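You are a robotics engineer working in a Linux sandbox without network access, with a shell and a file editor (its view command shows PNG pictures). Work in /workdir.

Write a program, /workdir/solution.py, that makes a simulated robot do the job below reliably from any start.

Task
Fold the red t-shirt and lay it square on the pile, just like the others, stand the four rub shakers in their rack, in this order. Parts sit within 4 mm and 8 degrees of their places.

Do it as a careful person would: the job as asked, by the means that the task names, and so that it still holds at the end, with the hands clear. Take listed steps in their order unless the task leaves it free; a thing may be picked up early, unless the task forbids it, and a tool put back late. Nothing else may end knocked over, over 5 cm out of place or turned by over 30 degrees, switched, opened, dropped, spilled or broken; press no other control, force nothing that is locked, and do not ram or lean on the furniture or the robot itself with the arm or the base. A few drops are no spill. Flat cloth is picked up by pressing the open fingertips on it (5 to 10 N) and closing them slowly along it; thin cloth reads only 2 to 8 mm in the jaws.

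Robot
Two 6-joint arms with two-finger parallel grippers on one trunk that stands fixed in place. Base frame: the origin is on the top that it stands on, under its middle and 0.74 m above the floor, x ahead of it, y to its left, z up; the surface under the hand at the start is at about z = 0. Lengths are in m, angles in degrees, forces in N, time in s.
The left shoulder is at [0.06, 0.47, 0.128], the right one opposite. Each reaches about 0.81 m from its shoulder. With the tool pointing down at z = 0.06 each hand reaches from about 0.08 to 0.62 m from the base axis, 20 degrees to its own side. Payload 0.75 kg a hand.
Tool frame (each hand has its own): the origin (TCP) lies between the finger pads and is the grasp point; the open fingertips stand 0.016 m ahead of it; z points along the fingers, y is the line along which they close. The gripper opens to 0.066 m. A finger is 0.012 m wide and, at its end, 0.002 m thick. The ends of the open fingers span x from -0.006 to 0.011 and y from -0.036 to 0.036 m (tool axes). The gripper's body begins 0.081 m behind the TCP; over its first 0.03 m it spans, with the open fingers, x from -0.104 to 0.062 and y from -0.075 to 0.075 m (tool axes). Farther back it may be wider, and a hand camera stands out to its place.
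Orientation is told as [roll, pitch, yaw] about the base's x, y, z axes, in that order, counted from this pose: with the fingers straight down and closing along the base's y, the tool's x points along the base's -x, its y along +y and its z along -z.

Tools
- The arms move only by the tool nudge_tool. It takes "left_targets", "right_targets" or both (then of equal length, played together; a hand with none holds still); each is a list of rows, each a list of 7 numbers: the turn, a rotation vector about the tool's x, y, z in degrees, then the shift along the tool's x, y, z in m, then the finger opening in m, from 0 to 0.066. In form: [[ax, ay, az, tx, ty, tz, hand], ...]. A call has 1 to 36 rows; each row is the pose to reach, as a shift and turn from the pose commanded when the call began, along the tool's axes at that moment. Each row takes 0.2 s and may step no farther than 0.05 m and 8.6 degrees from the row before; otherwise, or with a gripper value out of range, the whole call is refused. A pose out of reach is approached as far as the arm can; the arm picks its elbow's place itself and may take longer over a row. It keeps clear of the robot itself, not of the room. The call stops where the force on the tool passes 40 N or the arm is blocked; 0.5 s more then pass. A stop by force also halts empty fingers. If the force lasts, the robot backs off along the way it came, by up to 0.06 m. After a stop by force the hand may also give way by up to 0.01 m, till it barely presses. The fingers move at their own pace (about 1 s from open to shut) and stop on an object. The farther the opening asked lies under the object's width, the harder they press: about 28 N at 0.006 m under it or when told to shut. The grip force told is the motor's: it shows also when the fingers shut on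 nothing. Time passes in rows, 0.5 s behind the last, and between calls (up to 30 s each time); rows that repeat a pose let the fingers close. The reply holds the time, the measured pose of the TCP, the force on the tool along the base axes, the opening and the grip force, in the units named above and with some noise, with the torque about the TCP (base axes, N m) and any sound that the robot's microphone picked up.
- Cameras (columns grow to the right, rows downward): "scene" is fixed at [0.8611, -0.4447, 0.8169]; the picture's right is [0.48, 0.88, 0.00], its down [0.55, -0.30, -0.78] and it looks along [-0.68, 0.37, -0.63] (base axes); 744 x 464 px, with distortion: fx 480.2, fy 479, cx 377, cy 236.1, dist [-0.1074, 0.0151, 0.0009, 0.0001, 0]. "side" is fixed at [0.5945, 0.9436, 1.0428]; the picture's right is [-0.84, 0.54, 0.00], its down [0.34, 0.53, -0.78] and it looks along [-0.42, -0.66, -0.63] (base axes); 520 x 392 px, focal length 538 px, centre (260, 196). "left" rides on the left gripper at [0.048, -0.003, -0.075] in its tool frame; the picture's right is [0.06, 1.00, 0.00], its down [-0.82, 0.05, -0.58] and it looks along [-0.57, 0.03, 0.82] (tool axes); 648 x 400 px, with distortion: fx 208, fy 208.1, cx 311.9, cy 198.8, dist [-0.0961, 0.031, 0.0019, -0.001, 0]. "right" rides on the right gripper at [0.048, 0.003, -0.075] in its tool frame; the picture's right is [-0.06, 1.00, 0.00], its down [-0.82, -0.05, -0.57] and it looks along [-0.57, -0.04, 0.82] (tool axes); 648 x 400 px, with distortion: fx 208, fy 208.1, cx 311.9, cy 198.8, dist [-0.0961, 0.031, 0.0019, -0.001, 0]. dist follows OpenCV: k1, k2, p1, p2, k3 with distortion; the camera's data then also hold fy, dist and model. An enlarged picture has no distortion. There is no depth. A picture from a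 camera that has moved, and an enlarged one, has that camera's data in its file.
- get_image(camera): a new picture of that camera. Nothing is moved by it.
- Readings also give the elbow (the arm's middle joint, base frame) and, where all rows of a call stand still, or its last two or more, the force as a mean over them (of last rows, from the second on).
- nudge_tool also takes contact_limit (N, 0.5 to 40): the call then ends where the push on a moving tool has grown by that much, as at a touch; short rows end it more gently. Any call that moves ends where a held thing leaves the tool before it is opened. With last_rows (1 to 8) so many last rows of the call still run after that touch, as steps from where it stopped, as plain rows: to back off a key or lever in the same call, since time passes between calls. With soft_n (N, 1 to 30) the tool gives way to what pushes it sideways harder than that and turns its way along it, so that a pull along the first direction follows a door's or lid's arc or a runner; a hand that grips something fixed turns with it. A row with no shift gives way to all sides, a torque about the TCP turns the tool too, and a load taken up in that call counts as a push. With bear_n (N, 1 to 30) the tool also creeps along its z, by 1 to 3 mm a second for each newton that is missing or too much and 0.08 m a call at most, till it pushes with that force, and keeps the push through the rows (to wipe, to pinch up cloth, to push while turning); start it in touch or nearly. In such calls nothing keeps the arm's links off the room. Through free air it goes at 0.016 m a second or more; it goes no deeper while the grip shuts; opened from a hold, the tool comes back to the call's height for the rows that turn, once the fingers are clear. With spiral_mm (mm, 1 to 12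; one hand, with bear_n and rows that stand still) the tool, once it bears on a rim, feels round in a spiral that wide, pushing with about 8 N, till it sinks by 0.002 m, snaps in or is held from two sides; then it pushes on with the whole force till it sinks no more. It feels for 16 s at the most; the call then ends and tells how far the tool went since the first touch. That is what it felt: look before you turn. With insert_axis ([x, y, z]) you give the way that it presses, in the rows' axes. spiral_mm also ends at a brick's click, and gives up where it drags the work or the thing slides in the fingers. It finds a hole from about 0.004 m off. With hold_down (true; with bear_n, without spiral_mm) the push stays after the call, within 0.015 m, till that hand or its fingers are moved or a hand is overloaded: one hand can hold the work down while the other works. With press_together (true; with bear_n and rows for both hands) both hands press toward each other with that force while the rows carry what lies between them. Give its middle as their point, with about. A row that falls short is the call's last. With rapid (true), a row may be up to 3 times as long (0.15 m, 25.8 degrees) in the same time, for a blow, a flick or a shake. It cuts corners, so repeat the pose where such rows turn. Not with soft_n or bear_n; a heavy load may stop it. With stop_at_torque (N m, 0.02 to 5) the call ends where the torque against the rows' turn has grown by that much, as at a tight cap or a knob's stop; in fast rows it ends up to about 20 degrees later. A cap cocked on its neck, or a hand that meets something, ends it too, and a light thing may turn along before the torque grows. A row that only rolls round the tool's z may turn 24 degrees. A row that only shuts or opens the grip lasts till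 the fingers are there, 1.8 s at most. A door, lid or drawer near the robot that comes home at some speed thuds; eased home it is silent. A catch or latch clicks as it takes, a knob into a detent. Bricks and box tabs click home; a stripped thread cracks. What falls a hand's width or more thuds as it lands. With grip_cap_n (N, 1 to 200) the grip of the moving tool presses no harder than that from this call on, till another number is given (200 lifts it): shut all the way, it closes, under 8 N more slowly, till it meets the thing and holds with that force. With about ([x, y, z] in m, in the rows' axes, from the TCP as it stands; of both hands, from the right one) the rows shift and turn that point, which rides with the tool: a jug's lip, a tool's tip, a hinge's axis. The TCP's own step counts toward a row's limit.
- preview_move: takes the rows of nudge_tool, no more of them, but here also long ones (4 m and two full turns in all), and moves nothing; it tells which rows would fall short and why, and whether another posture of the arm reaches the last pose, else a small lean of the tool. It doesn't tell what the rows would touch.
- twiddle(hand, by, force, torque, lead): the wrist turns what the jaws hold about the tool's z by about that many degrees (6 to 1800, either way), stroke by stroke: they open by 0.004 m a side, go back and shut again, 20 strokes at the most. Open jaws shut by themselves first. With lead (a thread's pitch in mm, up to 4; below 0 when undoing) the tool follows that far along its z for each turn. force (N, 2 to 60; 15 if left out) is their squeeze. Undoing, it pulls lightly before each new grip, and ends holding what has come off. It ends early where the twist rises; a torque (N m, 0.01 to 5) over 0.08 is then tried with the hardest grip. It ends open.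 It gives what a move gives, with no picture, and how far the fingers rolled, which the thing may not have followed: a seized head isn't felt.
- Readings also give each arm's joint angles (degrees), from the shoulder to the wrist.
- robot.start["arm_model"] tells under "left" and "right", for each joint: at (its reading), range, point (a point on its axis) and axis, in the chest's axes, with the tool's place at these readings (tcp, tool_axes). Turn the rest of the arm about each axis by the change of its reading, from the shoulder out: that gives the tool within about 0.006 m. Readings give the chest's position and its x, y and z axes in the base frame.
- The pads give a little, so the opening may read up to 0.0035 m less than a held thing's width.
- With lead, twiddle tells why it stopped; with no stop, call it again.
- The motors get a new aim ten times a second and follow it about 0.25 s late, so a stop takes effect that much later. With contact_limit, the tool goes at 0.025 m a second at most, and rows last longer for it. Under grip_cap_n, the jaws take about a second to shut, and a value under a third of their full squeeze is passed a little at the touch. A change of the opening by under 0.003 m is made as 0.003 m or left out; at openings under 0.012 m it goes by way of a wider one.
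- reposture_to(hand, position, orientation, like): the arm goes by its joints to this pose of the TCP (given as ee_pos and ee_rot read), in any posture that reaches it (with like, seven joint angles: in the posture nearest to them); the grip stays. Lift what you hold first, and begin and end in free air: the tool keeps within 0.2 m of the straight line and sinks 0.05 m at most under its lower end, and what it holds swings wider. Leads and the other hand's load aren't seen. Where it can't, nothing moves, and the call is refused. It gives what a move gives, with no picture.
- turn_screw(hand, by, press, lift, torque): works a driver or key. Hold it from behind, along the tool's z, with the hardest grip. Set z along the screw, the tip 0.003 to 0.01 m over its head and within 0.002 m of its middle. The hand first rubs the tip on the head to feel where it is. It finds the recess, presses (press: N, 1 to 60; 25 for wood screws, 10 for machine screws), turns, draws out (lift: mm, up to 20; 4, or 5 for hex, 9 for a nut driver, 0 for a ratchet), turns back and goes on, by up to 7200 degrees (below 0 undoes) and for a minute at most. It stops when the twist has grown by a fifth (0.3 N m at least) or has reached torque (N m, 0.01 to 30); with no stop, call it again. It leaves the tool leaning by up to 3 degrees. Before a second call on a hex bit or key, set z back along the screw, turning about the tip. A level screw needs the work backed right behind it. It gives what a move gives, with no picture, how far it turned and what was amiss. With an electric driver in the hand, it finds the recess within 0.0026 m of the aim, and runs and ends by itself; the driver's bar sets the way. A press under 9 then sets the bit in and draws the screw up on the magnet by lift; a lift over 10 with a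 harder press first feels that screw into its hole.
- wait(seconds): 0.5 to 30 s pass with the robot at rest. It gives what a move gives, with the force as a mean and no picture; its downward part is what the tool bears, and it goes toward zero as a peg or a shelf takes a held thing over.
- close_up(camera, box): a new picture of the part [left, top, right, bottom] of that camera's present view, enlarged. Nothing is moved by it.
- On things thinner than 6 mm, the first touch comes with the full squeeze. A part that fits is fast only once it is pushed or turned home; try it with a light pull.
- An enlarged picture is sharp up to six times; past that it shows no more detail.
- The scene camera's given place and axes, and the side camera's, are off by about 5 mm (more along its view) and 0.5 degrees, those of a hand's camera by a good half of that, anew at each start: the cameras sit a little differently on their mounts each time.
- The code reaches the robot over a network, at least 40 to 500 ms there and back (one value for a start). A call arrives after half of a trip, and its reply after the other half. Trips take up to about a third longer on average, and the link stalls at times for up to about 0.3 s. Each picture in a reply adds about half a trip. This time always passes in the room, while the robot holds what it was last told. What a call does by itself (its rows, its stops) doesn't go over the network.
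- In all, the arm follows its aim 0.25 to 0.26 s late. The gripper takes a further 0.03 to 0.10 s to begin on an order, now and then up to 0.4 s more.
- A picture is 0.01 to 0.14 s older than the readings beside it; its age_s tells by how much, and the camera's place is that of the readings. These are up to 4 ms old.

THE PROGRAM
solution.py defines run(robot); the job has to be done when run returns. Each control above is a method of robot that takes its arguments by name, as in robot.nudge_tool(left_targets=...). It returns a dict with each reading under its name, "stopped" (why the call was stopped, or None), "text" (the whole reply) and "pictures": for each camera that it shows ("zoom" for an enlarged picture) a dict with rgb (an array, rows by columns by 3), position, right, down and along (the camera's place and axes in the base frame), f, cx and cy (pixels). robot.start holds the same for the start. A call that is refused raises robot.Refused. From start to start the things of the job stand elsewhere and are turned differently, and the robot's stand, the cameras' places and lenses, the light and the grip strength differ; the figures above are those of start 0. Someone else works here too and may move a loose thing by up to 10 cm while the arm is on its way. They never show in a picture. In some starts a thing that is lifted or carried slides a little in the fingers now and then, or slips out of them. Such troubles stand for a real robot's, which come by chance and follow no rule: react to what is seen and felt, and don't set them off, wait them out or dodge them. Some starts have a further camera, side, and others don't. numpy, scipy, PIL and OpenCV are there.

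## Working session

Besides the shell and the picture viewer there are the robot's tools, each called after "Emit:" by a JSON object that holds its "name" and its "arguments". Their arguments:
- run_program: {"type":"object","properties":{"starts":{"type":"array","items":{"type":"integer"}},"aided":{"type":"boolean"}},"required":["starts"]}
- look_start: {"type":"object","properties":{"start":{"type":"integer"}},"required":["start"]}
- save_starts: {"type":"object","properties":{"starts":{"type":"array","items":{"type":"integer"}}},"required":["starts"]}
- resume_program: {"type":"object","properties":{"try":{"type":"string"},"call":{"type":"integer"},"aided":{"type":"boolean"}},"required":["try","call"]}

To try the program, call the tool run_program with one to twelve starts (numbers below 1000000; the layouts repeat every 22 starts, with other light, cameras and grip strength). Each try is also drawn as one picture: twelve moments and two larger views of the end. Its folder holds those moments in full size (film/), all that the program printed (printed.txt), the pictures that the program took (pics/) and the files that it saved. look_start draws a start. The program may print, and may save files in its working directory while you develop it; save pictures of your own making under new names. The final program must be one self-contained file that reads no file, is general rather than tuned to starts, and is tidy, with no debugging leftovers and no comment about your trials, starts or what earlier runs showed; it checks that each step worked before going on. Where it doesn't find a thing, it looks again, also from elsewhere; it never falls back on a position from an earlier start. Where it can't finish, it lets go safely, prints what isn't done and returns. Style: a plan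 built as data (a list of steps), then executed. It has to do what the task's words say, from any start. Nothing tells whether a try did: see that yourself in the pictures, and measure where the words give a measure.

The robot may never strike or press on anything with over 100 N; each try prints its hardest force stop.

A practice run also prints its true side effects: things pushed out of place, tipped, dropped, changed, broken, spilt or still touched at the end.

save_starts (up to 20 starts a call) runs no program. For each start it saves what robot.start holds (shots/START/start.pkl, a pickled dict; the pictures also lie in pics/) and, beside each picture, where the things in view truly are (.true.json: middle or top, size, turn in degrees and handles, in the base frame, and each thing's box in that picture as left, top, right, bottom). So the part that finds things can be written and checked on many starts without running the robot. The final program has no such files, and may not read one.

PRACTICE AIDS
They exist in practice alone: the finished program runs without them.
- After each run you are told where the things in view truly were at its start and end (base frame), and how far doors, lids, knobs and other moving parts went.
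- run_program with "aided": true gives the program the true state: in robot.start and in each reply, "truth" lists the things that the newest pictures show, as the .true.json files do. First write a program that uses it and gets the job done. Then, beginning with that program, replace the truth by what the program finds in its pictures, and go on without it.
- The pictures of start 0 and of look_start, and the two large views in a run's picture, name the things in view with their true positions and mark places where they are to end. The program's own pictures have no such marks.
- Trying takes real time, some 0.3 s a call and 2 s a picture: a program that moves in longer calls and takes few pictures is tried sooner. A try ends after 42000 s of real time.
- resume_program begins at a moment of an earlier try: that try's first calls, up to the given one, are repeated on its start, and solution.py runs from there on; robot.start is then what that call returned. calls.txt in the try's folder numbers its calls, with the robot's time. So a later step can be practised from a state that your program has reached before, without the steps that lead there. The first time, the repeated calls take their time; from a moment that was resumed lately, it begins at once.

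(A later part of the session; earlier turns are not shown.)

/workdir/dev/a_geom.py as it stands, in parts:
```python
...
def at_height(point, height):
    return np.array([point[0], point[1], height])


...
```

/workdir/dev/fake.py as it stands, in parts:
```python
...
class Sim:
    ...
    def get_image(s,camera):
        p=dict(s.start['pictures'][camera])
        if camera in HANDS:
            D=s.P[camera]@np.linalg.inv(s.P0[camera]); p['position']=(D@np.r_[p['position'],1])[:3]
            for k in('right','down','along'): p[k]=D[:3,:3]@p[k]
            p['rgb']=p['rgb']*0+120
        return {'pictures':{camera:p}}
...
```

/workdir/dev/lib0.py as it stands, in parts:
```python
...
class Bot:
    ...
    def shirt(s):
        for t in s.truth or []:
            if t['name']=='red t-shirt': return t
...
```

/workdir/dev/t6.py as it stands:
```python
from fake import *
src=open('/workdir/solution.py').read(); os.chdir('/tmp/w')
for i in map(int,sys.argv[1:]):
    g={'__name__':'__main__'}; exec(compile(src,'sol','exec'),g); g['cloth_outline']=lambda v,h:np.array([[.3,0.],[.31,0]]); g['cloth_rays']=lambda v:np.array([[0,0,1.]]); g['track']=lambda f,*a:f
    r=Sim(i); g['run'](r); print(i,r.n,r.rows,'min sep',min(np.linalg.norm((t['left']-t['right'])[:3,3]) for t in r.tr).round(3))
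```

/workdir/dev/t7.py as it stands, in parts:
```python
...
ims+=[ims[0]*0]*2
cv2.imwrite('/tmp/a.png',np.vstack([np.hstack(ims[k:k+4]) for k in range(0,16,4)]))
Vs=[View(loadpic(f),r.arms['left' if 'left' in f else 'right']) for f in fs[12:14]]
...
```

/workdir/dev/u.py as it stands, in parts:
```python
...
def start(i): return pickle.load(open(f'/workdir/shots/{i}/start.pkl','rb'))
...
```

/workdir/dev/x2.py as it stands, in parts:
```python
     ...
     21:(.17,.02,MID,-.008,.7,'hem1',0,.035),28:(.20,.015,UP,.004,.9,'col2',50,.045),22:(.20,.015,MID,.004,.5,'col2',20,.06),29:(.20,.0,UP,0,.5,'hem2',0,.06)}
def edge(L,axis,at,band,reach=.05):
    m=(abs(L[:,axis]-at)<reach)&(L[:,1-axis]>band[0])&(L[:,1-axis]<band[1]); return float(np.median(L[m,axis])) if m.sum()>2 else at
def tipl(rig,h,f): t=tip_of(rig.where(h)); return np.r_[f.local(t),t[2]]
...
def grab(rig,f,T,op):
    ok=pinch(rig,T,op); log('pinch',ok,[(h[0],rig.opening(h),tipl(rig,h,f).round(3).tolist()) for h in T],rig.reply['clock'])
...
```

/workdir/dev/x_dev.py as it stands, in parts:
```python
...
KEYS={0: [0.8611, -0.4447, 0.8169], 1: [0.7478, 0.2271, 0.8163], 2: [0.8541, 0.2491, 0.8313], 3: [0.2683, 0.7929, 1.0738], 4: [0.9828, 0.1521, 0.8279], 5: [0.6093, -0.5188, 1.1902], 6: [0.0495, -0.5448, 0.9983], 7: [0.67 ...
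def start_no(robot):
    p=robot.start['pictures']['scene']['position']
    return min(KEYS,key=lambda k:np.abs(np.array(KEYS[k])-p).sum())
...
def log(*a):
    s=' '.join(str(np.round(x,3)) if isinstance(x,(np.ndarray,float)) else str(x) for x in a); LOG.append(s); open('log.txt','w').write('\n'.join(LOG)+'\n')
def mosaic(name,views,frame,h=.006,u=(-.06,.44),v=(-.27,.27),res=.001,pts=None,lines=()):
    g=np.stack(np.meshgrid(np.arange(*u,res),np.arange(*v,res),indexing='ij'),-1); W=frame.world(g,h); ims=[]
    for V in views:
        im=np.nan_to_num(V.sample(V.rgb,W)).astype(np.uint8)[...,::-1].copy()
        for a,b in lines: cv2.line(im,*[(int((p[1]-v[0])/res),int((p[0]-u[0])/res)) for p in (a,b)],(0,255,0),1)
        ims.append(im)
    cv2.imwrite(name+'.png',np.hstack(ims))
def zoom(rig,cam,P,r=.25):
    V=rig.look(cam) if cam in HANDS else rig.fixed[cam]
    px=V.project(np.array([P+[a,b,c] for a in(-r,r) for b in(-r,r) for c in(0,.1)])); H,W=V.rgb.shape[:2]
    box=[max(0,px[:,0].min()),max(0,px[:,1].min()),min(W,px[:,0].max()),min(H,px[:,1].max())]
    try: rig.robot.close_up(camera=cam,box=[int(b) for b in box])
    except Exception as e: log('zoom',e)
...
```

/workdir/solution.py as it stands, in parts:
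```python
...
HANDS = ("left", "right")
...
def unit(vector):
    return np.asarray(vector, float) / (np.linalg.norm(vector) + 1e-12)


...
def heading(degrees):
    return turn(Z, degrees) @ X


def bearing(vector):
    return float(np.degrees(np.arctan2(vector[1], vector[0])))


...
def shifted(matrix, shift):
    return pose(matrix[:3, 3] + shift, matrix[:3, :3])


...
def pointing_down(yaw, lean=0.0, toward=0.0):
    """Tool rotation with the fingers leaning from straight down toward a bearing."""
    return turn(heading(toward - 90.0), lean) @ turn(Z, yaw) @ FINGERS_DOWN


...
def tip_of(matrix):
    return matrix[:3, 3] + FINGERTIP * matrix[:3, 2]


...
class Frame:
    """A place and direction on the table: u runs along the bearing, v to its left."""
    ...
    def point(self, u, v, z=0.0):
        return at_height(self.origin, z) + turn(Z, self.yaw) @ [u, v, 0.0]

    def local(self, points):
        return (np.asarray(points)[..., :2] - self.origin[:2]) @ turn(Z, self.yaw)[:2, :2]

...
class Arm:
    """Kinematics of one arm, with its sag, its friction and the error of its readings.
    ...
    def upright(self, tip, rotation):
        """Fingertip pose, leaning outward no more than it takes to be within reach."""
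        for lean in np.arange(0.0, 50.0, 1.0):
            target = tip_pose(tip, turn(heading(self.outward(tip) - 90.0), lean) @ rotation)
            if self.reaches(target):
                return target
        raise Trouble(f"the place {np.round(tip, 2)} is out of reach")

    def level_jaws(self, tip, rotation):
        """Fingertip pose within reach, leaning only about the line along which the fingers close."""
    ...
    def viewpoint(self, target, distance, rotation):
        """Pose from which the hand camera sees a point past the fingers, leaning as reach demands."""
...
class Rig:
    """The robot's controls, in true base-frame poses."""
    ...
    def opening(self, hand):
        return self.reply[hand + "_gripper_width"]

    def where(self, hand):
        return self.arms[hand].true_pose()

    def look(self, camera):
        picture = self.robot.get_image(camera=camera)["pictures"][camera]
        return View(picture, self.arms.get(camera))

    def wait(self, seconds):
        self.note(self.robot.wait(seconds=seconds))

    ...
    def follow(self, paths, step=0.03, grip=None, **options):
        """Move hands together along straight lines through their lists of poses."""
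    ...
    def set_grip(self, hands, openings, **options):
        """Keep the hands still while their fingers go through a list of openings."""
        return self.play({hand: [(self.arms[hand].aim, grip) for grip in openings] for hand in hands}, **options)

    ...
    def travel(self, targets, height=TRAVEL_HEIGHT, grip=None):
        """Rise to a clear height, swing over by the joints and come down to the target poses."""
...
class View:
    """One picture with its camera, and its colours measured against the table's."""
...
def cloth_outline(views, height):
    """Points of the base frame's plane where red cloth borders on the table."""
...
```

Emit:
{"name": "run_program", "arguments": {"starts": [2,7,13,14,21,28,22,29], "aided": true}}

```text
start 2: the program ran to its end; ended at 178 s after 104 calls; force stops 0; side effects: none; picture: runs/008_start2/film.png
truly, at the start (base frame, m): red t-shirt middle [0.305, -0.05, 0.002], its own corners (two of the hem, then the upper outer ends) [[0.505, 0.107, 0.002], [0.515, -0.194, 0.003], [0.212, -0.284, 0.003], [0.196, 0.176, 0.003]], the middle of its top edge [0.125, -0.057, 0.002], 100% lying open; rub shaker middle [0.198, -0.483, 0.046], turned -76.0 degrees; rub shaker middle [0.199, -0.374, 0.046], turned -17.0 degrees; rub shaker middle [0.111, 0.206, 0.046], turned -147.0 degrees; rub shaker middle [0.11, 0.336, 0.046], turned 127.0 degrees; folded red t-shirt middle [0.39, 0.347, 0.051], turned 81.0 degrees; folded red t-shirt middle [0.397, 0.346, 0.03], turned 82.0 degrees; display rack middle [0.36, -0.395, 0.014], turned 90.0 degrees; folded red t-shirt middle [0.392, 0.353, 0.01], turned 79.0 degrees
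truly, at the end (base frame, m): red t-shirt middle [0.368, 0.349, 0.083], its own corners (two of the hem, then the upper outer ends) [[0.308, 0.278, 0.061], [0.323, 0.401, 0.063], [0.348, 0.336, 0.062], [0.325, 0.362, 0.071]], the middle of its top edge [0.295, 0.347, 0.063], 26% lying open; rub shaker middle [0.198, -0.483, 0.046], turned -76.0 degrees; rub shaker middle [0.199, -0.374, 0.046], turned -17.0 degrees; rub shaker middle [0.111, 0.206, 0.046], turned -147.0 degrees; rub shaker middle [0.11, 0.336, 0.046], turned 127.0 degrees; folded red t-shirt middle [0.39, 0.347, 0.051], turned 81.0 degrees; folded red t-shirt middle [0.397, 0.346, 0.03], turned 82.0 degrees; folded red t-shirt middle [0.392, 0.353, 0.01], turned 79.0 degrees; display rack middle [0.36, -0.395, 0.014], turned 90.0 degrees

start 7: the program ran to its end; ended at 189 s after 102 calls; force stops 0; side effects: none; picture: runs/008_start7/film.png
truly, at the start (base frame, m): red t-shirt middle [0.319, -0.055, 0.002], its own corners (two of the hem, then the upper outer ends) [[0.52, 0.101, 0.002], [0.528, -0.2, 0.002], [0.224, -0.288, 0.003], [0.212, 0.172, 0.003]], the middle of its top edge [0.139, -0.06, 0.002], 100% lying open; rub shaker middle [0.066, -0.306, 0.046], turned -34.0 degrees; rub shaker middle [0.21, -0.403, 0.046], turned 54.0 degrees; rub shaker middle [0.054, 0.335, 0.046], turned 129.0 degrees; rub shaker middle [0.125, 0.191, 0.046], turned 137.0 degrees; display rack middle [0.36, -0.395, 0.014], turned 90.0 degrees; folded red t-shirt middle [0.39, 0.308, 0.051], turned 84.0 degrees; folded red t-shirt middle [0.396, 0.308, 0.03], turned 85.0 degrees; folded red t-shirt middle [0.391, 0.314, 0.01], turned 82.0 degrees
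truly, at the end (base frame, m): red t-shirt middle [0.405, 0.304, 0.082], its own corners (two of the hem, then the upper outer ends) [[0.287, 0.25, 0.06], [0.32, 0.316, 0.062], [0.428, 0.304, 0.082], [0.406, 0.338, 0.1]], the middle of its top edge [0.317, 0.315, 0.101], 24% lying open; rub shaker middle [0.066, -0.306, 0.046], turned -34.0 degrees; rub shaker middle [0.21, -0.403, 0.046], turned 54.0 degrees; rub shaker middle [0.054, 0.335, 0.046], turned 129.0 degrees; rub shaker middle [0.125, 0.191, 0.046], turned 137.0 degrees; folded red t-shirt middle [0.39, 0.308, 0.051], turned 84.0 degrees; folded red t-shirt middle [0.396, 0.308, 0.03], turned 85.0 degrees; folded red t-shirt middle [0.391, 0.314, 0.01], turned 82.0 degrees; display rack middle [0.36, -0.395, 0.014], turned 90.0 degrees

start 13: the program ran to its end; ended at 210 s after 101 calls; force stops 0; side effects: none; picture: runs/008_start13/film.png
truly, at the start (base frame, m): red t-shirt middle [0.305, 0.05, 0.002], its own corners (two of the hem, then the upper outer ends) [[0.505, 0.207, 0.002], [0.515, -0.094, 0.003], [0.212, -0.184, 0.003], [0.196, 0.276, 0.003]], the middle of its top edge [0.125, 0.043, 0.002], 100% lying open; rub shaker middle [0.159, -0.35, 0.046], turned 138.0 degrees; rub shaker middle [0.108, -0.192, 0.046], turned -15.0 degrees; rub shaker middle [0.322, 0.53, 0.046], turned -139.0 degrees; rub shaker middle [0.082, 0.305, 0.046], turned -93.0 degrees; display rack middle [0.36, -0.295, 0.014], turned 90.0 degrees; folded red t-shirt middle [0.401, 0.364, 0.051], turned 91.0 degrees; folded red t-shirt middle [0.407, 0.363, 0.03], turned 92.0 degrees; folded red t-shirt middle [0.4, 0.369, 0.01], turned 89.0 degrees
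truly, at the end (base frame, m): red t-shirt middle [0.42, 0.363, 0.081], its own corners (two of the hem, then the upper outer ends) [[0.366, 0.301, 0.062], [0.358, 0.417, 0.062], [0.417, 0.318, 0.077], [0.416, 0.399, 0.08]], the middle of its top edge [0.309, 0.371, 0.074], 28% lying open; rub shaker middle [0.159, -0.35, 0.046], turned 138.0 degrees; rub shaker middle [0.108, -0.192, 0.046], turned -15.0 degrees; rub shaker middle [0.322, 0.53, 0.046], turned -139.0 degrees; rub shaker middle [0.082, 0.305, 0.046], turned -93.0 degrees; folded red t-shirt middle [0.401, 0.364, 0.051], turned 91.0 degrees; folded red t-shirt middle [0.407, 0.363, 0.03], turned 92.0 degrees; folded red t-shirt middle [0.4, 0.369, 0.01], turned 89.0 degrees; display rack middle [0.36, -0.295, 0.014], turned 90.0 degrees

start 14: the program ran to its end; ended at 183 s after 107 calls; force stops 0; side effects: none; picture: runs/008_start14/film.png
truly, at the start (base frame, m): red t-shirt middle [0.305, -0.05, 0.002], its own corners (two of the hem, then the upper outer ends) [[0.505, 0.108, 0.002], [0.515, -0.194, 0.003], [0.212, -0.284, 0.003], [0.196, 0.176, 0.003]], the middle of its top edge [0.125, -0.056, 0.002], 100% lying open; rub shaker middle [0.232, -0.478, 0.046], turned 170.0 degrees; rub shaker middle [0.157, -0.369, 0.046], turned -166.0 degrees; rub shaker middle [0.212, 0.449, 0.046], turned 123.0 degrees; rub shaker middle [0.121, 0.278, 0.046], turned -7.0 degrees; display rack middle [0.36, -0.395, 0.014], turned 90.0 degrees; folded red t-shirt middle [0.404, 0.277, 0.051], turned 92.0 degrees; folded red t-shirt middle [0.409, 0.275, 0.03], turned 93.0 degrees; folded red t-shirt middle [0.403, 0.282, 0.01], turned 90.0 degrees
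truly, at the end (base frame, m): red t-shirt middle [0.414, 0.265, 0.083], its own corners (two of the hem, then the upper outer ends) [[0.329, 0.231, 0.063], [0.345, 0.263, 0.062], [0.365, 0.24, 0.084], [0.363, 0.294, 0.089]], the middle of its top edge [0.348, 0.311, 0.099], 22% lying open; rub shaker middle [0.232, -0.478, 0.046], turned 170.0 degrees; rub shaker middle [0.157, -0.369, 0.046], turned -166.0 degrees; rub shaker middle [0.212, 0.449, 0.046], turned 123.0 degrees; rub shaker middle [0.121, 0.278, 0.046], turned -7.0 degrees; folded red t-shirt middle [0.404, 0.277, 0.051], turned 92.0 degrees; folded red t-shirt middle [0.409, 0.275, 0.03], turned 93.0 degrees; folded red t-shirt middle [0.403, 0.282, 0.01], turned 90.0 degrees; display rack middle [0.36, -0.395, 0.014], turned 90.0 degrees

start 21: the program ran to its end; ended at 186 s after 100 calls; force stops 0; side effects: none; picture: runs/008_start21/film.png
truly, at the start (base frame, m): red t-shirt middle [0.295, -0.048, 0.002], its own corners (two of the hem, then the upper outer ends) [[0.495, 0.109, 0.002], [0.505, -0.192, 0.002], [0.202, -0.282, 0.003], [0.186, 0.178, 0.003]], the middle of its top edge [0.115, -0.055, 0.002], 100% lying open; rub shaker middle [0.136, -0.321, 0.046], turned -69.0 degrees; rub shaker middle [0.248, -0.574, 0.046], turned -96.0 degrees; rub shaker middle [0.195, 0.406, 0.046], turned -167.0 degrees; rub shaker middle [0.097, 0.26, 0.046], turned -81.0 degrees; display rack middle [0.36, -0.395, 0.014], turned 90.0 degrees; folded red t-shirt middle [0.363, 0.284, 0.051], turned 81.0 degrees; folded red t-shirt middle [0.37, 0.283, 0.03], turned 82.0 degrees; folded red t-shirt middle [0.365, 0.29, 0.01], turned 80.0 degrees
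truly, at the end (base frame, m): red t-shirt middle [0.344, 0.285, 0.083], its own corners (two of the hem, then the upper outer ends) [[0.336, 0.278, 0.062], [0.304, 0.349, 0.073], [0.225, 0.31, 0.04], [0.317, 0.303, 0.08]], the middle of its top edge [0.271, 0.307, 0.063], 26% lying open; rub shaker middle [0.136, -0.321, 0.046], turned -69.0 degrees; rub shaker middle [0.248, -0.574, 0.046], turned -96.0 degrees; rub shaker middle [0.195, 0.406, 0.046], turned -167.0 degrees; rub shaker middle [0.097, 0.26, 0.046], turned -81.0 degrees; folded red t-shirt middle [0.363, 0.284, 0.051], turned 81.0 degrees; folded red t-shirt middle [0.37, 0.283, 0.03], turned 82.0 degrees; folded red t-shirt middle [0.365, 0.29, 0.01], turned 80.0 degrees; display rack middle [0.36, -0.395, 0.014], turned 90.0 degrees

start 28: the program ran to its end; ended at 203 s after 107 calls; force stops 0; side effects: none; picture: runs/008_start28/film.png
truly, at the start (base frame, m): red t-shirt middle [0.305, 0.05, 0.002], its own corners (two of the hem, then the upper outer ends) [[0.505, 0.207, 0.002], [0.515, -0.094, 0.003], [0.212, -0.184, 0.003], [0.196, 0.276, 0.003]], the middle of its top edge [0.125, 0.043, 0.002], 100% lying open; rub shaker middle [0.351, -0.422, 0.046], turned 36.0 degrees; rub shaker middle [0.027, -0.323, 0.046], turned -27.0 degrees; rub shaker middle [0.209, 0.529, 0.046], turned 155.0 degrees; rub shaker middle [0.032, 0.225, 0.046], turned -40.0 degrees; display rack middle [0.36, -0.295, 0.014], turned 90.0 degrees; folded red t-shirt middle [0.389, 0.408, 0.051], turned 82.0 degrees; folded red t-shirt middle [0.396, 0.408, 0.03], turned 84.0 degrees; folded red t-shirt middle [0.391, 0.414, 0.01], turned 81.0 degrees
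truly, at the end (base frame, m): red t-shirt middle [0.391, 0.405, 0.081], its own corners (two of the hem, then the upper outer ends) [[0.316, 0.382, 0.063], [0.314, 0.427, 0.063], [0.358, 0.37, 0.077], [0.339, 0.43, 0.086]], the middle of its top edge [0.311, 0.434, 0.084], 25% lying open; rub shaker middle [0.351, -0.422, 0.046], turned 36.0 degrees; rub shaker middle [0.027, -0.323, 0.046], turned -27.0 degrees; rub shaker middle [0.209, 0.529, 0.046], turned 155.0 degrees; rub shaker middle [0.032, 0.225, 0.046], turned -40.0 degrees; folded red t-shirt middle [0.389, 0.408, 0.051], turned 82.0 degrees; folded red t-shirt middle [0.396, 0.408, 0.03], turned 84.0 degrees; folded red t-shirt middle [0.391, 0.414, 0.01], turned 81.0 degrees; display rack middle [0.36, -0.295, 0.014], turned 90.0 degrees

start 22: the program ran to its end; ended at 193 s after 107 calls; force stops 0; side effects: none; picture: runs/008_start22/film.png
truly, at the start (base frame, m): red t-shirt middle [0.305, -0.05, 0.002], its own corners (two of the hem, then the upper outer ends) [[0.505, 0.108, 0.002], [0.515, -0.194, 0.003], [0.212, -0.284, 0.003], [0.196, 0.176, 0.003]], the middle of its top edge [0.125, -0.056, 0.002], 100% lying open; rub shaker middle [0.208, -0.424, 0.046], turned 27.0 degrees; rub shaker middle [0.227, -0.565, 0.046], turned 57.0 degrees; rub shaker middle [0.006, 0.283, 0.046], turned -51.0 degrees; rub shaker middle [0.117, 0.256, 0.046], turned -150.0 degrees; display rack middle [0.36, -0.395, 0.014], turned 90.0 degrees; folded red t-shirt middle [0.354, 0.302, 0.051], turned 73.0 degrees; folded red t-shirt middle [0.363, 0.301, 0.03], turned 74.0 degrees; folded red t-shirt middle [0.359, 0.308, 0.01], turned 71.0 degrees
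truly, at the end (base frame, m): red t-shirt middle [0.356, 0.293, 0.083], its own corners (two of the hem, then the upper outer ends) [[0.282, 0.296, 0.063], [0.274, 0.325, 0.063], [0.275, 0.354, 0.065], [0.387, 0.305, 0.106]], the middle of its top edge [0.296, 0.336, 0.101], 22% lying open; rub shaker middle [0.208, -0.424, 0.046], turned 27.0 degrees; rub shaker middle [0.227, -0.565, 0.046], turned 57.0 degrees; rub shaker middle [0.006, 0.283, 0.046], turned -51.0 degrees; rub shaker middle [0.117, 0.256, 0.046], turned -150.0 degrees; folded red t-shirt middle [0.354, 0.302, 0.051], turned 73.0 degrees; folded red t-shirt middle [0.363, 0.301, 0.03], turned 74.0 degrees; folded red t-shirt middle [0.359, 0.308, 0.01], turned 71.0 degrees; display rack middle [0.36, -0.395, 0.014], turned 90.0 degrees

start 29: the program ran to its end; ended at 188 s after 107 calls; force stops 0; side effects: none; picture: runs/008_start29/film.png
truly, at the start (base frame, m): red t-shirt middle [0.319, -0.055, 0.002], its own corners (two of the hem, then the upper outer ends) [[0.52, 0.101, 0.002], [0.528, -0.2, 0.002], [0.224, -0.288, 0.003], [0.212, 0.172, 0.003]], the middle of its top edge [0.139, -0.06, 0.002], 100% lying open; rub shaker middle [0.066, -0.306, 0.046], turned -34.0 degrees; rub shaker middle [0.21, -0.403, 0.046], turned 54.0 degrees; rub shaker middle [0.054, 0.335, 0.046], turned 129.0 degrees; rub shaker middle [0.125, 0.191, 0.046], turned 137.0 degrees; display rack middle [0.36, -0.395, 0.014], turned 90.0 degrees; folded red t-shirt middle [0.39, 0.308, 0.051], turned 84.0 degrees; folded red t-shirt middle [0.396, 0.308, 0.03], turned 85.0 degrees; folded red t-shirt middle [0.391, 0.314, 0.01], turned 82.0 degrees
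truly, at the end (base frame, m): red t-shirt middle [0.385, 0.305, 0.081], its own corners (two of the hem, then the upper outer ends) [[0.36, 0.296, 0.063], [0.357, 0.364, 0.062], [0.33, 0.316, 0.062], [0.355, 0.331, 0.073]], the middle of its top edge [0.271, 0.297, 0.078], 28% lying open; rub shaker middle [0.066, -0.306, 0.046], turned -34.0 degrees; rub shaker middle [0.21, -0.403, 0.046], turned 54.0 degrees; rub shaker middle [0.054, 0.335, 0.046], turned 129.0 degrees; rub shaker middle [0.125, 0.191, 0.046], turned 137.0 degrees; folded red t-shirt middle [0.39, 0.308, 0.051], turned 84.0 degrees; folded red t-shirt middle [0.396, 0.308, 0.03], turned 85.0 degrees; folded red t-shirt middle [0.391, 0.314, 0.01], turned 82.0 degrees; display rack middle [0.36, -0.395, 0.014], turned 90.0 degrees
```

```bash
cd /workdir/runs; for n in 2 7 13 14 21 28 22 29; do echo "== $n"; grep -E '^(fold|pack|held|laid|pinch False| end False)' 008_start$n/log.txt | cut -c1-110 | tr '\n' ';' | sed 's/  */ /g'; grep '^pinch' 008_start$n/log.txt | tail -2 | tr '\n' ' '; echo; done; cat > ../dev/ms.py <<'E'
import cv2,numpy as np,sys,glob,re
rows=[]; runs=sorted(glob.glob(f'/workdir/runs/{sys.argv[1]}_start*'),key=lambda s:int(re.search(r'start(\d+)',s)[1])); k=float(sys.argv[3]) if len(sys.argv)>3 else .7
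for name in sys.argv[2].split(','):
    ims=[]
    for r in runs:
        im=cv2.imread(f'{r}/{name}.png')
        if im is None: im=np.zeros((500,540,3),np.uint8)
        w=im.shape[1]//2
        im=np.hstack([im[:,w+120:w+270],im[:,270:420]]) if im.shape[1]>600 else im[:,120:420].copy()
        cv2.putText(im,r.split('start')[1],(3,20),0,.7,(0,255,255),2); ims.append(cv2.resize(im,None,fx=k,fy=k,interpolation=cv2.INTER_AREA))
    rows.append(np.hstack(ims))
cv2.imwrite('/tmp/a.png',np.vstack(rows))
E
python3 ../dev/ms.py 008 m1,m2,m3 .75
```

```text
== 2
fold 1 [0.092 0.088 0.101 0.102 0.088];fold -1 [-0.091 -0.096 -0.105 -0.106 -0.094];pack 0.191 -0.002 0.118 -0.101;held 0.002;held 0.002;laid 0.002 [ 0.088 -0.001 0.091];pinch True [('l', 0.0036, [0.369, 0.069, 0.009]), ('r', 0.0028, [0.373, -0.072, 0.015])] 125.7 pinch True [('l', 0.0024, [0.176, 0.001, 0.015])] 153.1 
== 7
fold 1 [0.094 0.088 0.099 0.102 0.095];fold -1 [-0.086 -0.093 -0.103 -0.108 -0.102];pack 0.203 0.385 0.11 -0.118;held 0.004;held 0.004;laid 0.004 [ 0.09 -0.001 0.091];pinch True [('l', 0.0023, [0.019, 0.075, 0.015]), ('r', 0.0046, [0.024, -0.067, 0.02])] 132.0 pinch True [('l', 0.0042, [0.226, -0.004, 0.014])] 162.8 
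== 13
fold 1 [0.08 0.084 0.093 0.104 0.117];fold -1 [-0.091 -0.097 -0.105 -0.106 -0.1 ];pack 0.191 -0.002 0.116 -0.113;held 0.004;held 0.004;laid 0.004 [ 0.09 -0.001 0.091];pinch True [('l', 0.0031, [0.374, 0.094, 0.009]), ('r', 0.0026, [0.37, -0.077, 0.011])] 156.2 pinch True [('l', 0.0038, [0.17, -0.0, 0.012])] 179.9 
== 14
fold 1 [0.091 0.083 0.089 0.098 0.093];fold -1 [-0.092 -0.094 -0.096 -0.099 -0.096];pack 0.214 0.397 0.1 -0.107;held 0.003;held 0.003;laid 0.003 [ 0.091 -0.001 0.092];pinch True [('l', 0.0025, [0.018, 0.067, 0.018]), ('r', 0.004, [0.02, -0.071, 0.02])] 135.1 pinch True [('l', 0.0034, [0.225, -0.004, 0.008])] 156.5 
== 21
fold 1 [0.091 0.084 0.09 0.098 0.101];fold -1 [-0.094 -0.096 -0.099 -0.108 -0.107];pack 0.182 -0.023 0.118 -0.099;held 0.003;held 0.003;laid 0.003 [ 0.089 -0.001 0.091];pinch True [('l', 0.003, [0.367, -0.005, 0.008])] 133.8 pinch True [('l', 0.0034, [0.171, 0.007, 0.014])] 159.2 
== 28
fold 1 [0.085 0.086 0.098 0.108 0.118];fold -1 [-0.09 -0.097 -0.106 -0.107 -0.092];pack 0.208 0.388 0.113 -0.12;held 0.004;held 0.004;laid 0.004 [ 0.091 -0.001 0.09 ];pinch True [('l', 0.0036, [0.019, 0.063, 0.019]), ('r', 0.0036, [0.019, -0.07, 0.015])] 147.5 pinch True [('l', 0.0045, [0.214, -0.006, 0.01])] 175.2 
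== 22
fold 1 [0.095 0.091 0.102 0.108 0.101];fold -1 [-0.094 -0.099 -0.106 -0.115 -0.11 ];pack 0.206 0.392 0.107 -0.117;held 0.004;held 0.003;laid 0.003 [ 0.089 -0. 0.091];pinch True [('l', 0.0031, [0.016, 0.076, 0.018]), ('r', 0.0035, [0.018, -0.069, 0.02])] 143.5 pinch True [('l', 0.0035, [0.228, -0.008, 0.015])] 167.0 
== 29
fold 1 [0.09 0.087 0.098 0.105 0.111];fold -1 [-0.099 -0.096 -0.105 -0.106 -0.082];pack 0.187 -0.016 0.125 -0.105;held 0.004;held 0.004;laid 0.004 [ 0.09 -0. 0.089];pinch True [('l', 0.0032, [0.371, 0.09, 0.008]), ('r', 0.002, [0.373, -0.063, 0.012])] 139.4 pinch True [('l', 0.004, [0.161, 0.007, 0.021])] 161.3 
```

View /tmp/a.png

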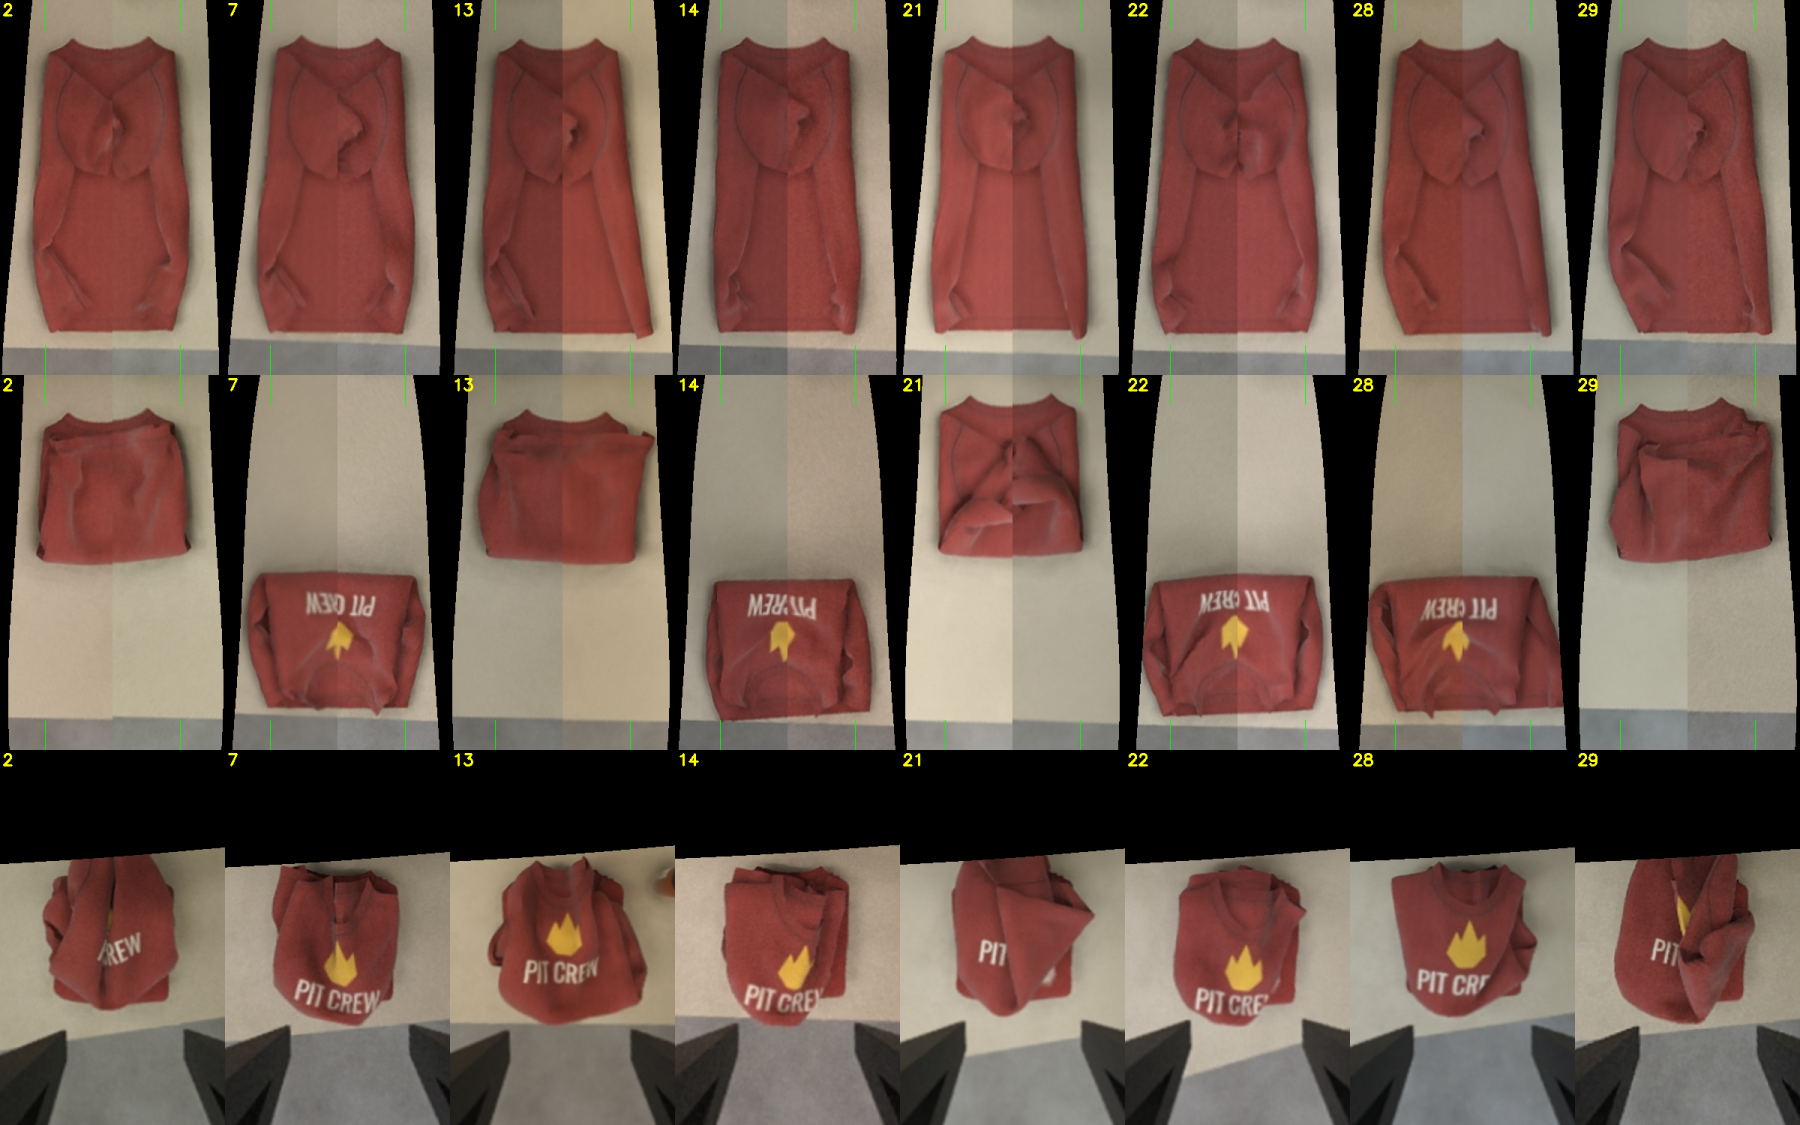

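```bash
cd /workdir/dev; cat > zs.py <<'E'
import cv2,numpy as np,sys,glob
rows=[]; S=int(sys.argv[3]) if len(sys.argv)>3 else 300
for r in sys.argv[1].split(','):
    fs=eval('sorted(glob.glob("/workdir/runs/%s/pics/*zoom.png"))[%s]'%(r.replace(':','_start'),sys.argv[2])); ims=[]
    for f in fs:
        im=cv2.imread(f); k=S/max(im.shape[:2]); im=cv2.resize(im,None,fx=k,fy=k,interpolation=cv2.INTER_AREA); o=np.zeros((S,S,3),np.uint8); o[:im.shape[0],:im.shape[1]]=im[:S,:S]; cv2.putText(o,r+' '+f.split('/')[-1][:3],(3,14),0,.5,(0,255,255),1); ims.append(o)
    rows.append(np.hstack(ims))
W=max(r.shape[1] for r in rows); cv2.imwrite('/tmp/a.png',np.vstack([np.pad(r,((0,0),(0,W-r.shape[1]),(0,0))) for r in rows]))
E
python3 zs.py 008:13,008:14,008:28 1: 300
```

```text
(no output)
```

View /tmp/a.png

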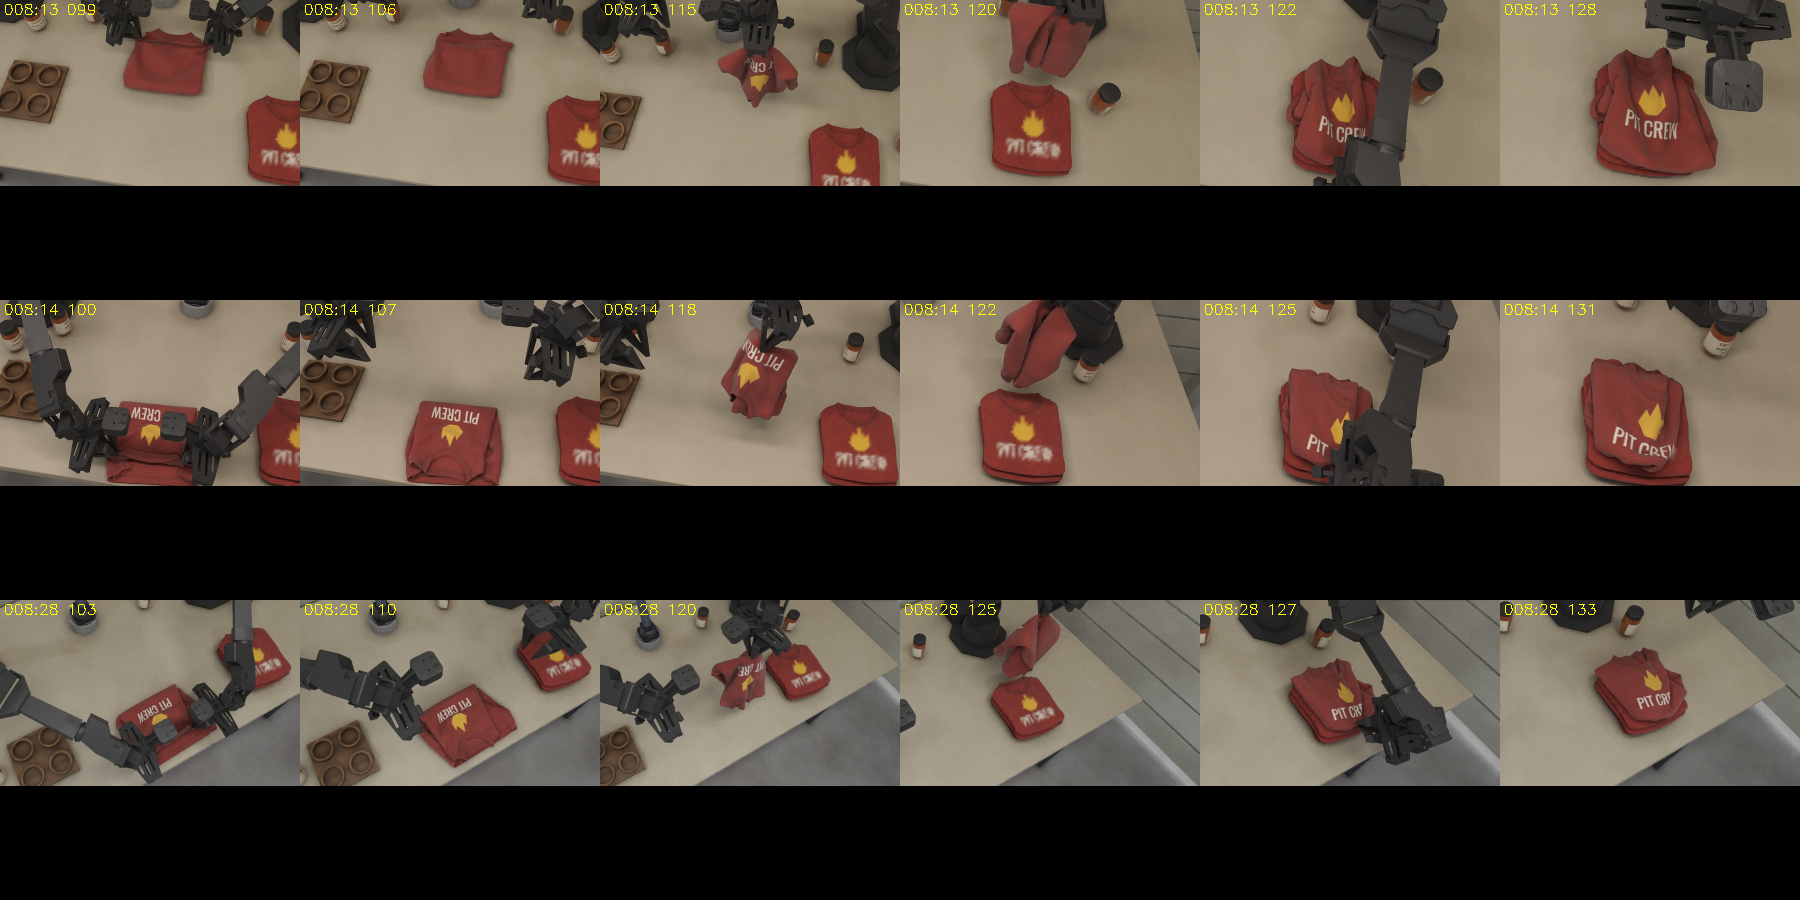

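```bash
cd /workdir/dev
for n in 2 13 29 14; do grep -n -E 'close_up' ../runs/008_start$n/calls.txt | sed -n 3p | cut -c1-100; done; tail -3 ../runs/008_start2/calls.txt | cut -c1-150
cat > mkr <<'E'
#!/usr/bin/env python3
"mkr exp.py RUN:state ... : dev build with embedded states"
import sys,pickle,base64,os
sys.path.insert(0,'/workdir/dev'); from u import start
S={}
for a in sys.argv[2:]:
    run,n,name=a.split(':'); d=pickle.load(open(f'/workdir/runs/{run}_start{n}/{name}.pkl','rb')); S[int(n)]=d
mods=os.environ.get('M','a_geom b_arm c_view d_cal e_cloth').split()
src=''.join(open(f'/workdir/dev/{m}.py').read() for m in mods+['x_dev'])+'\nimport base64\nSTATES=pickle.loads(base64.b64decode(%r))\n'%base64.b64encode(pickle.dumps(S)).decode()+'''
def resume(robot):
    rig=Rig.__new__(Rig); rig.robot=robot; rig.arms={}; p=robot.get_image(camera='scene')['pictures']['scene']; rig.fixed={'scene':View(p)}; rig.fixed_cameras=['scene']
    n=min(KEYS,key=lambda k:np.abs(np.array(KEYS[k])-p['position']).sum()); d=dict(STATES[n])
    for h,v in d.pop('arms').items(): a=Arm.__new__(Arm); a.__dict__.update(v); rig.arms[h]=a
    rig.wait(.5)
    return rig,n,{k:Frame(*v) if isinstance(v,tuple) and len(v)==2 and np.shape(v[0])==(3,) else v for k,v in d.items()}
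'''+open('/workdir/dev/'+sys.argv[1]).read()
open('/workdir/solution.py','w').write(src); os.system('date')
E
chmod +x mkr
python3 - <<'E'
s=open('x2.py').read(); i=s.index('def edge'); j=s.index('def run')
open('x_dev.py','a').write(s[i:j])
E
cat > x3.py <<'E'
def run(robot):
    rig,n,d=resume(robot); shirt,pile=d['shirt'],d['pile']; arm=rig.arms['left']
    views=[rig.look(h) for h in HANDS]; L=shirt.local(cloth_outline(views,.01)); L=L[(abs(L[:,1])<.16)&(L[:,0]<.25)&(L[:,0]>-.05)]
    w=unit([1,1]); c=L[np.argsort(L@w)[-3:]].mean(0); log('corner',c); b=shirt.yaw+45; op=.05; cl=25
    R0=pointing_down(b-90,cl,b+180); tip=shirt.point(*(c-w*(op/2*np.cos(np.radians(cl))-.005)),.025)
    grab(rig,shirt,{'left':arm.level_jaws(tip,R0)},op)
    Rv=pointing_down(b-90); Z1=lambda:zoom(rig,'scene',tip_of(rig.where('left'))-.18*Z,.18)
    rig.follow({'left':[arm.upright(shirt.point(*(c-w*a),z),Rv) for a,z in((.04,.10),(.07,.17))]},step=.02); Z1()
    rig.follow({'left':[arm.upright(shirt.point(*(c-w*a),z),Rv) for a,z in((.1,.27),(.1,.39))]},step=.02); Z1(); rig.look('right')
    e=np.array([.095,-.085]); g=unit(e); pb=pile.yaw+bearing(g)
    P=[arm.upright(pile.point(*(e-g*a),z),pointing_down(pb+90,l,pb+180)) for a,z,l in((.29,.39,0),(.28,.33,0),(.22,.29,0),(.13,.215,10),(.05,.135,25),(.012,.09,35))]
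    rig.travel({'left':P[0]},height=.39); rig.wait(1); Z1()
    rig.follow({'left':P[1:4]},step=.015); zoom(rig,'scene',pile.point(0,0,.05),.17)
    rig.follow({'left':P[4:]},step=.015); log('laid',rig.opening('left'),tipl(rig,'left',pile))
    rig.set_grip(['left'],[.04]); rig.follow({'left':[shifted(P[-1],.02*heading(pb)+.015*Z),arm.upright(pile.point(*(e+g*.02),.17),P[-1][:3,:3])]},step=.015)
    rig.travel({'left':arm.viewpoint(pile.point(-.02,0,.08),.38,pointing_down(pile.yaw))}); mosaic('m3',[rig.look('left')],pile,h=.075,u=(-.25,.25)); zoom(rig,'scene',pile.point(0,0,.0),.17)
E
./mkr x3.py 008:2:s2 008:13:s2 008:29:s2
```

```text
83:83 140.6 s close_up
83:83 169.6 s close_up
88:88 151.2 s close_up
87:87 146.1 s close_up
102 177.8 s nudge_tool
103 177.9 s get_image
104 178.0 s close_up
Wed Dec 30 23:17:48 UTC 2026
```

Emit:
{"name": "resume_program", "arguments": {"try": "008_start2", "call": 83, "aided": true}}

```text
start 2: the program ran to its end; ended at 174 s after 25 calls; force stops 0; side effects: none; picture: runs/009_start2/film.png
truly, at the start (base frame, m): red t-shirt middle [0.305, -0.05, 0.002], its own corners (two of the hem, then the upper outer ends) [[0.505, 0.107, 0.002], [0.515, -0.194, 0.003], [0.212, -0.284, 0.003], [0.196, 0.176, 0.003]], the middle of its top edge [0.125, -0.057, 0.002], 100% lying open; rub shaker middle [0.198, -0.483, 0.046], turned -76.0 degrees; rub shaker middle [0.199, -0.374, 0.046], turned -17.0 degrees; rub shaker middle [0.111, 0.206, 0.046], turned -147.0 degrees; rub shaker middle [0.11, 0.336, 0.046], turned 127.0 degrees; folded red t-shirt middle [0.39, 0.347, 0.051], turned 81.0 degrees; folded red t-shirt middle [0.397, 0.346, 0.03], turned 82.0 degrees; display rack middle [0.36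, -0.395, 0.014], turned 90.0 degrees; folded red t-shirt middle [0.392, 0.353, 0.01], turned 79.0 degrees
truly, at the end (base frame, m): red t-shirt middle [0.385, 0.376, 0.07], its own corners (two of the hem, then the upper outer ends) [[0.328, 0.294, 0.075], [0.301, 0.422, 0.055], [0.332, 0.463, 0.002], [0.378, 0.392, 0.066]], the middle of its top edge [0.304, 0.429, 0.067], 28% lying open; rub shaker middle [0.198, -0.483, 0.046], turned -76.0 degrees; rub shaker middle [0.199, -0.374, 0.046], turned -17.0 degrees; rub shaker middle [0.111, 0.206, 0.046], turned -147.0 degrees; rub shaker middle [0.11, 0.336, 0.046], turned 127.0 degrees; folded red t-shirt middle [0.39, 0.347, 0.051], turned 81.0 degrees; folded red t-shirt middle [0.397, 0.346, 0.03], turned 82.0 degrees; folded red t-shirt middle [0.392, 0.353, 0.01], turned 79.0 degrees; display rack middle [0.36, -0.395, 0.014], turned 90.0 degrees
```

```bash
cd /workdir/dev; cat ../runs/009*/log.txt; python3 zs.py 009:2 : 360
```

```text
corner [0.174 0.116]
pinch True [('l', 0.0028, [0.161, 0.102, 0.013])] 150.5
laid 0.002 [ 0.086 -0.076  0.089]
```

View /tmp/a.png

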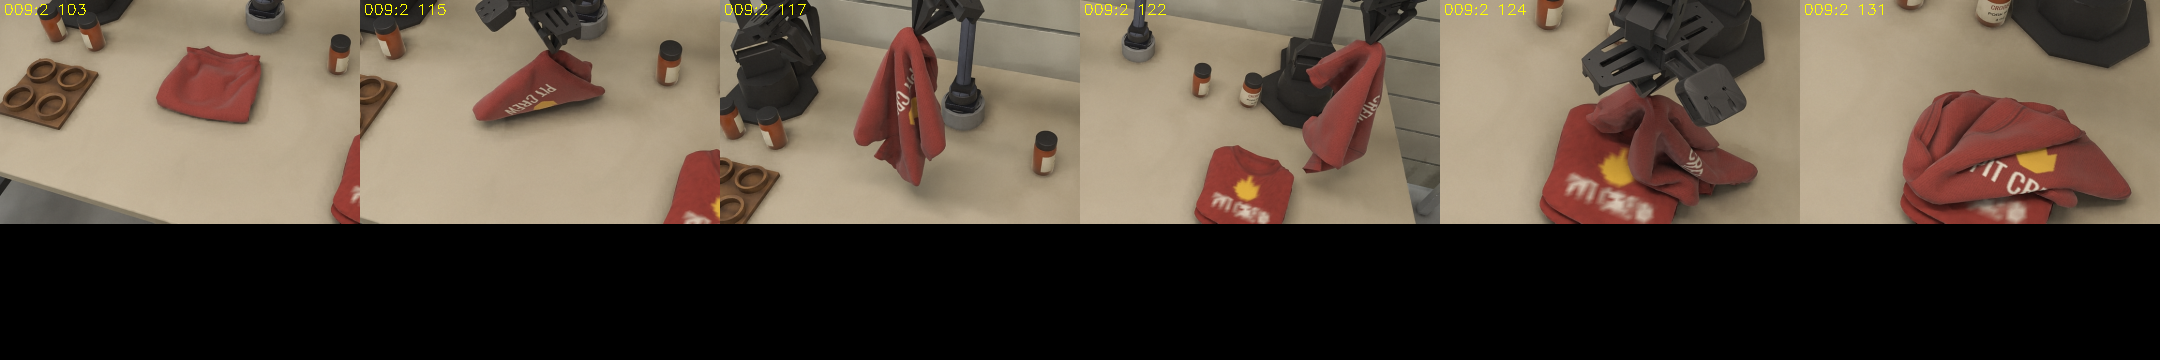

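```bash
cd /workdir/dev
cat > x4.py <<'E'
def run(robot):
    n=start_no(robot); tr=robot.start['truth']; rig=Rig(robot); rig.fixed={c:View(robot.start['pictures'][c]) for c in rig.fixed_cameras}; arm=rig.arms['left']
    t=max([t for t in tr if t['name'].startswith('folded')],key=lambda t:t['centre'][2]); pile=Frame(at_height(t['centre'],0),t['yaw']-90)
    for v in (0,.12,-.15): rig.travel({'left':arm.viewpoint(pile.point(0,0,.05),.25,pointing_down(pile.yaw,abs(v)*300,-90*np.sign(v)))}); rig.look('left')
    R=pointing_down(pile.yaw-90,15,pile.yaw-90)
    rig.travel({'left':arm.upright(pile.point(0,.125,.012),R)})
    for k in range(4):
        ok=rig.follow({'left':[arm.upright(pile.point(0,.10-.02*k,.012),R)]},step=.01,contact_limit=20); log(ok,tipl(rig,'left',pile),rig.reply['left_wrist_force'],rig.reply['stopped'])
        if not ok: break
    zoom(rig,'scene',pile.point(0,0,.0),.17)
    rig.follow({'left':[arm.upright(pile.point(0,.13,.1),R)]})
E
./mk a_geom.py b_arm.py c_view.py d_cal.py e_cloth.py x_dev.py x4.py; python3 -W ignore t6.py 2
```

```text
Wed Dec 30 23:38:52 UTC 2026
2 9 64 min sep 0.58
```

Emit:
{"name": "run_program", "arguments": {"starts": [2], "aided": true}}

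```text
start 2: the program ran to its end; ended at 20 s after 13 calls; force stops 0; side effects: crew pile was pushed out of place; picture: runs/010_start2/film.png
truly, at the start (base frame, m): red t-shirt middle [0.305, -0.05, 0.002], its own corners (two of the hem, then the upper outer ends) [[0.505, 0.107, 0.002], [0.515, -0.194, 0.003], [0.212, -0.284, 0.003], [0.196, 0.176, 0.003]], the middle of its top edge [0.125, -0.057, 0.002], 100% lying open; rub shaker middle [0.198, -0.483, 0.046], turned -76.0 degrees; rub shaker middle [0.199, -0.374, 0.046], turned -17.0 degrees; rub shaker middle [0.111, 0.206, 0.046], turned -147.0 degrees; rub shaker middle [0.11, 0.336, 0.046], turned 127.0 degrees; folded red t-shirt middle [0.39, 0.347, 0.051], turned 81.0 degrees; folded red t-shirt middle [0.397, 0.346, 0.03], turned 82.0 degrees; display rack middle [0.36, -0.395, 0.014], turned 90.0 degrees; folded red t-shirt middle [0.392, 0.353, 0.01], turned 79.0 degrees
truly, at the end (base frame, m): red t-shirt middle [0.305, -0.05, 0.002], its own corners (two of the hem, then the upper outer ends) [[0.505, 0.107, 0.002], [0.515, -0.194, 0.003], [0.212, -0.284, 0.003], [0.196, 0.176, 0.003]], the middle of its top edge [0.125, -0.057, 0.002], 100% lying open; rub shaker middle [0.198, -0.483, 0.046], turned -76.0 degrees; rub shaker middle [0.199, -0.374, 0.046], turned -17.0 degrees; rub shaker middle [0.111, 0.206, 0.046], turned -147.0 degrees; rub shaker middle [0.11, 0.336, 0.046], turned 127.0 degrees; folded red t-shirt middle [0.39, 0.292, 0.051], turned 85.0 degrees; folded red t-shirt middle [0.395, 0.292, 0.03], turned 86.0 degrees; folded red t-shirt middle [0.389, 0.298, 0.01], turned 84.0 degrees; display rack middle [0.36, -0.395, 0.014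], turned 90.0 degrees
```

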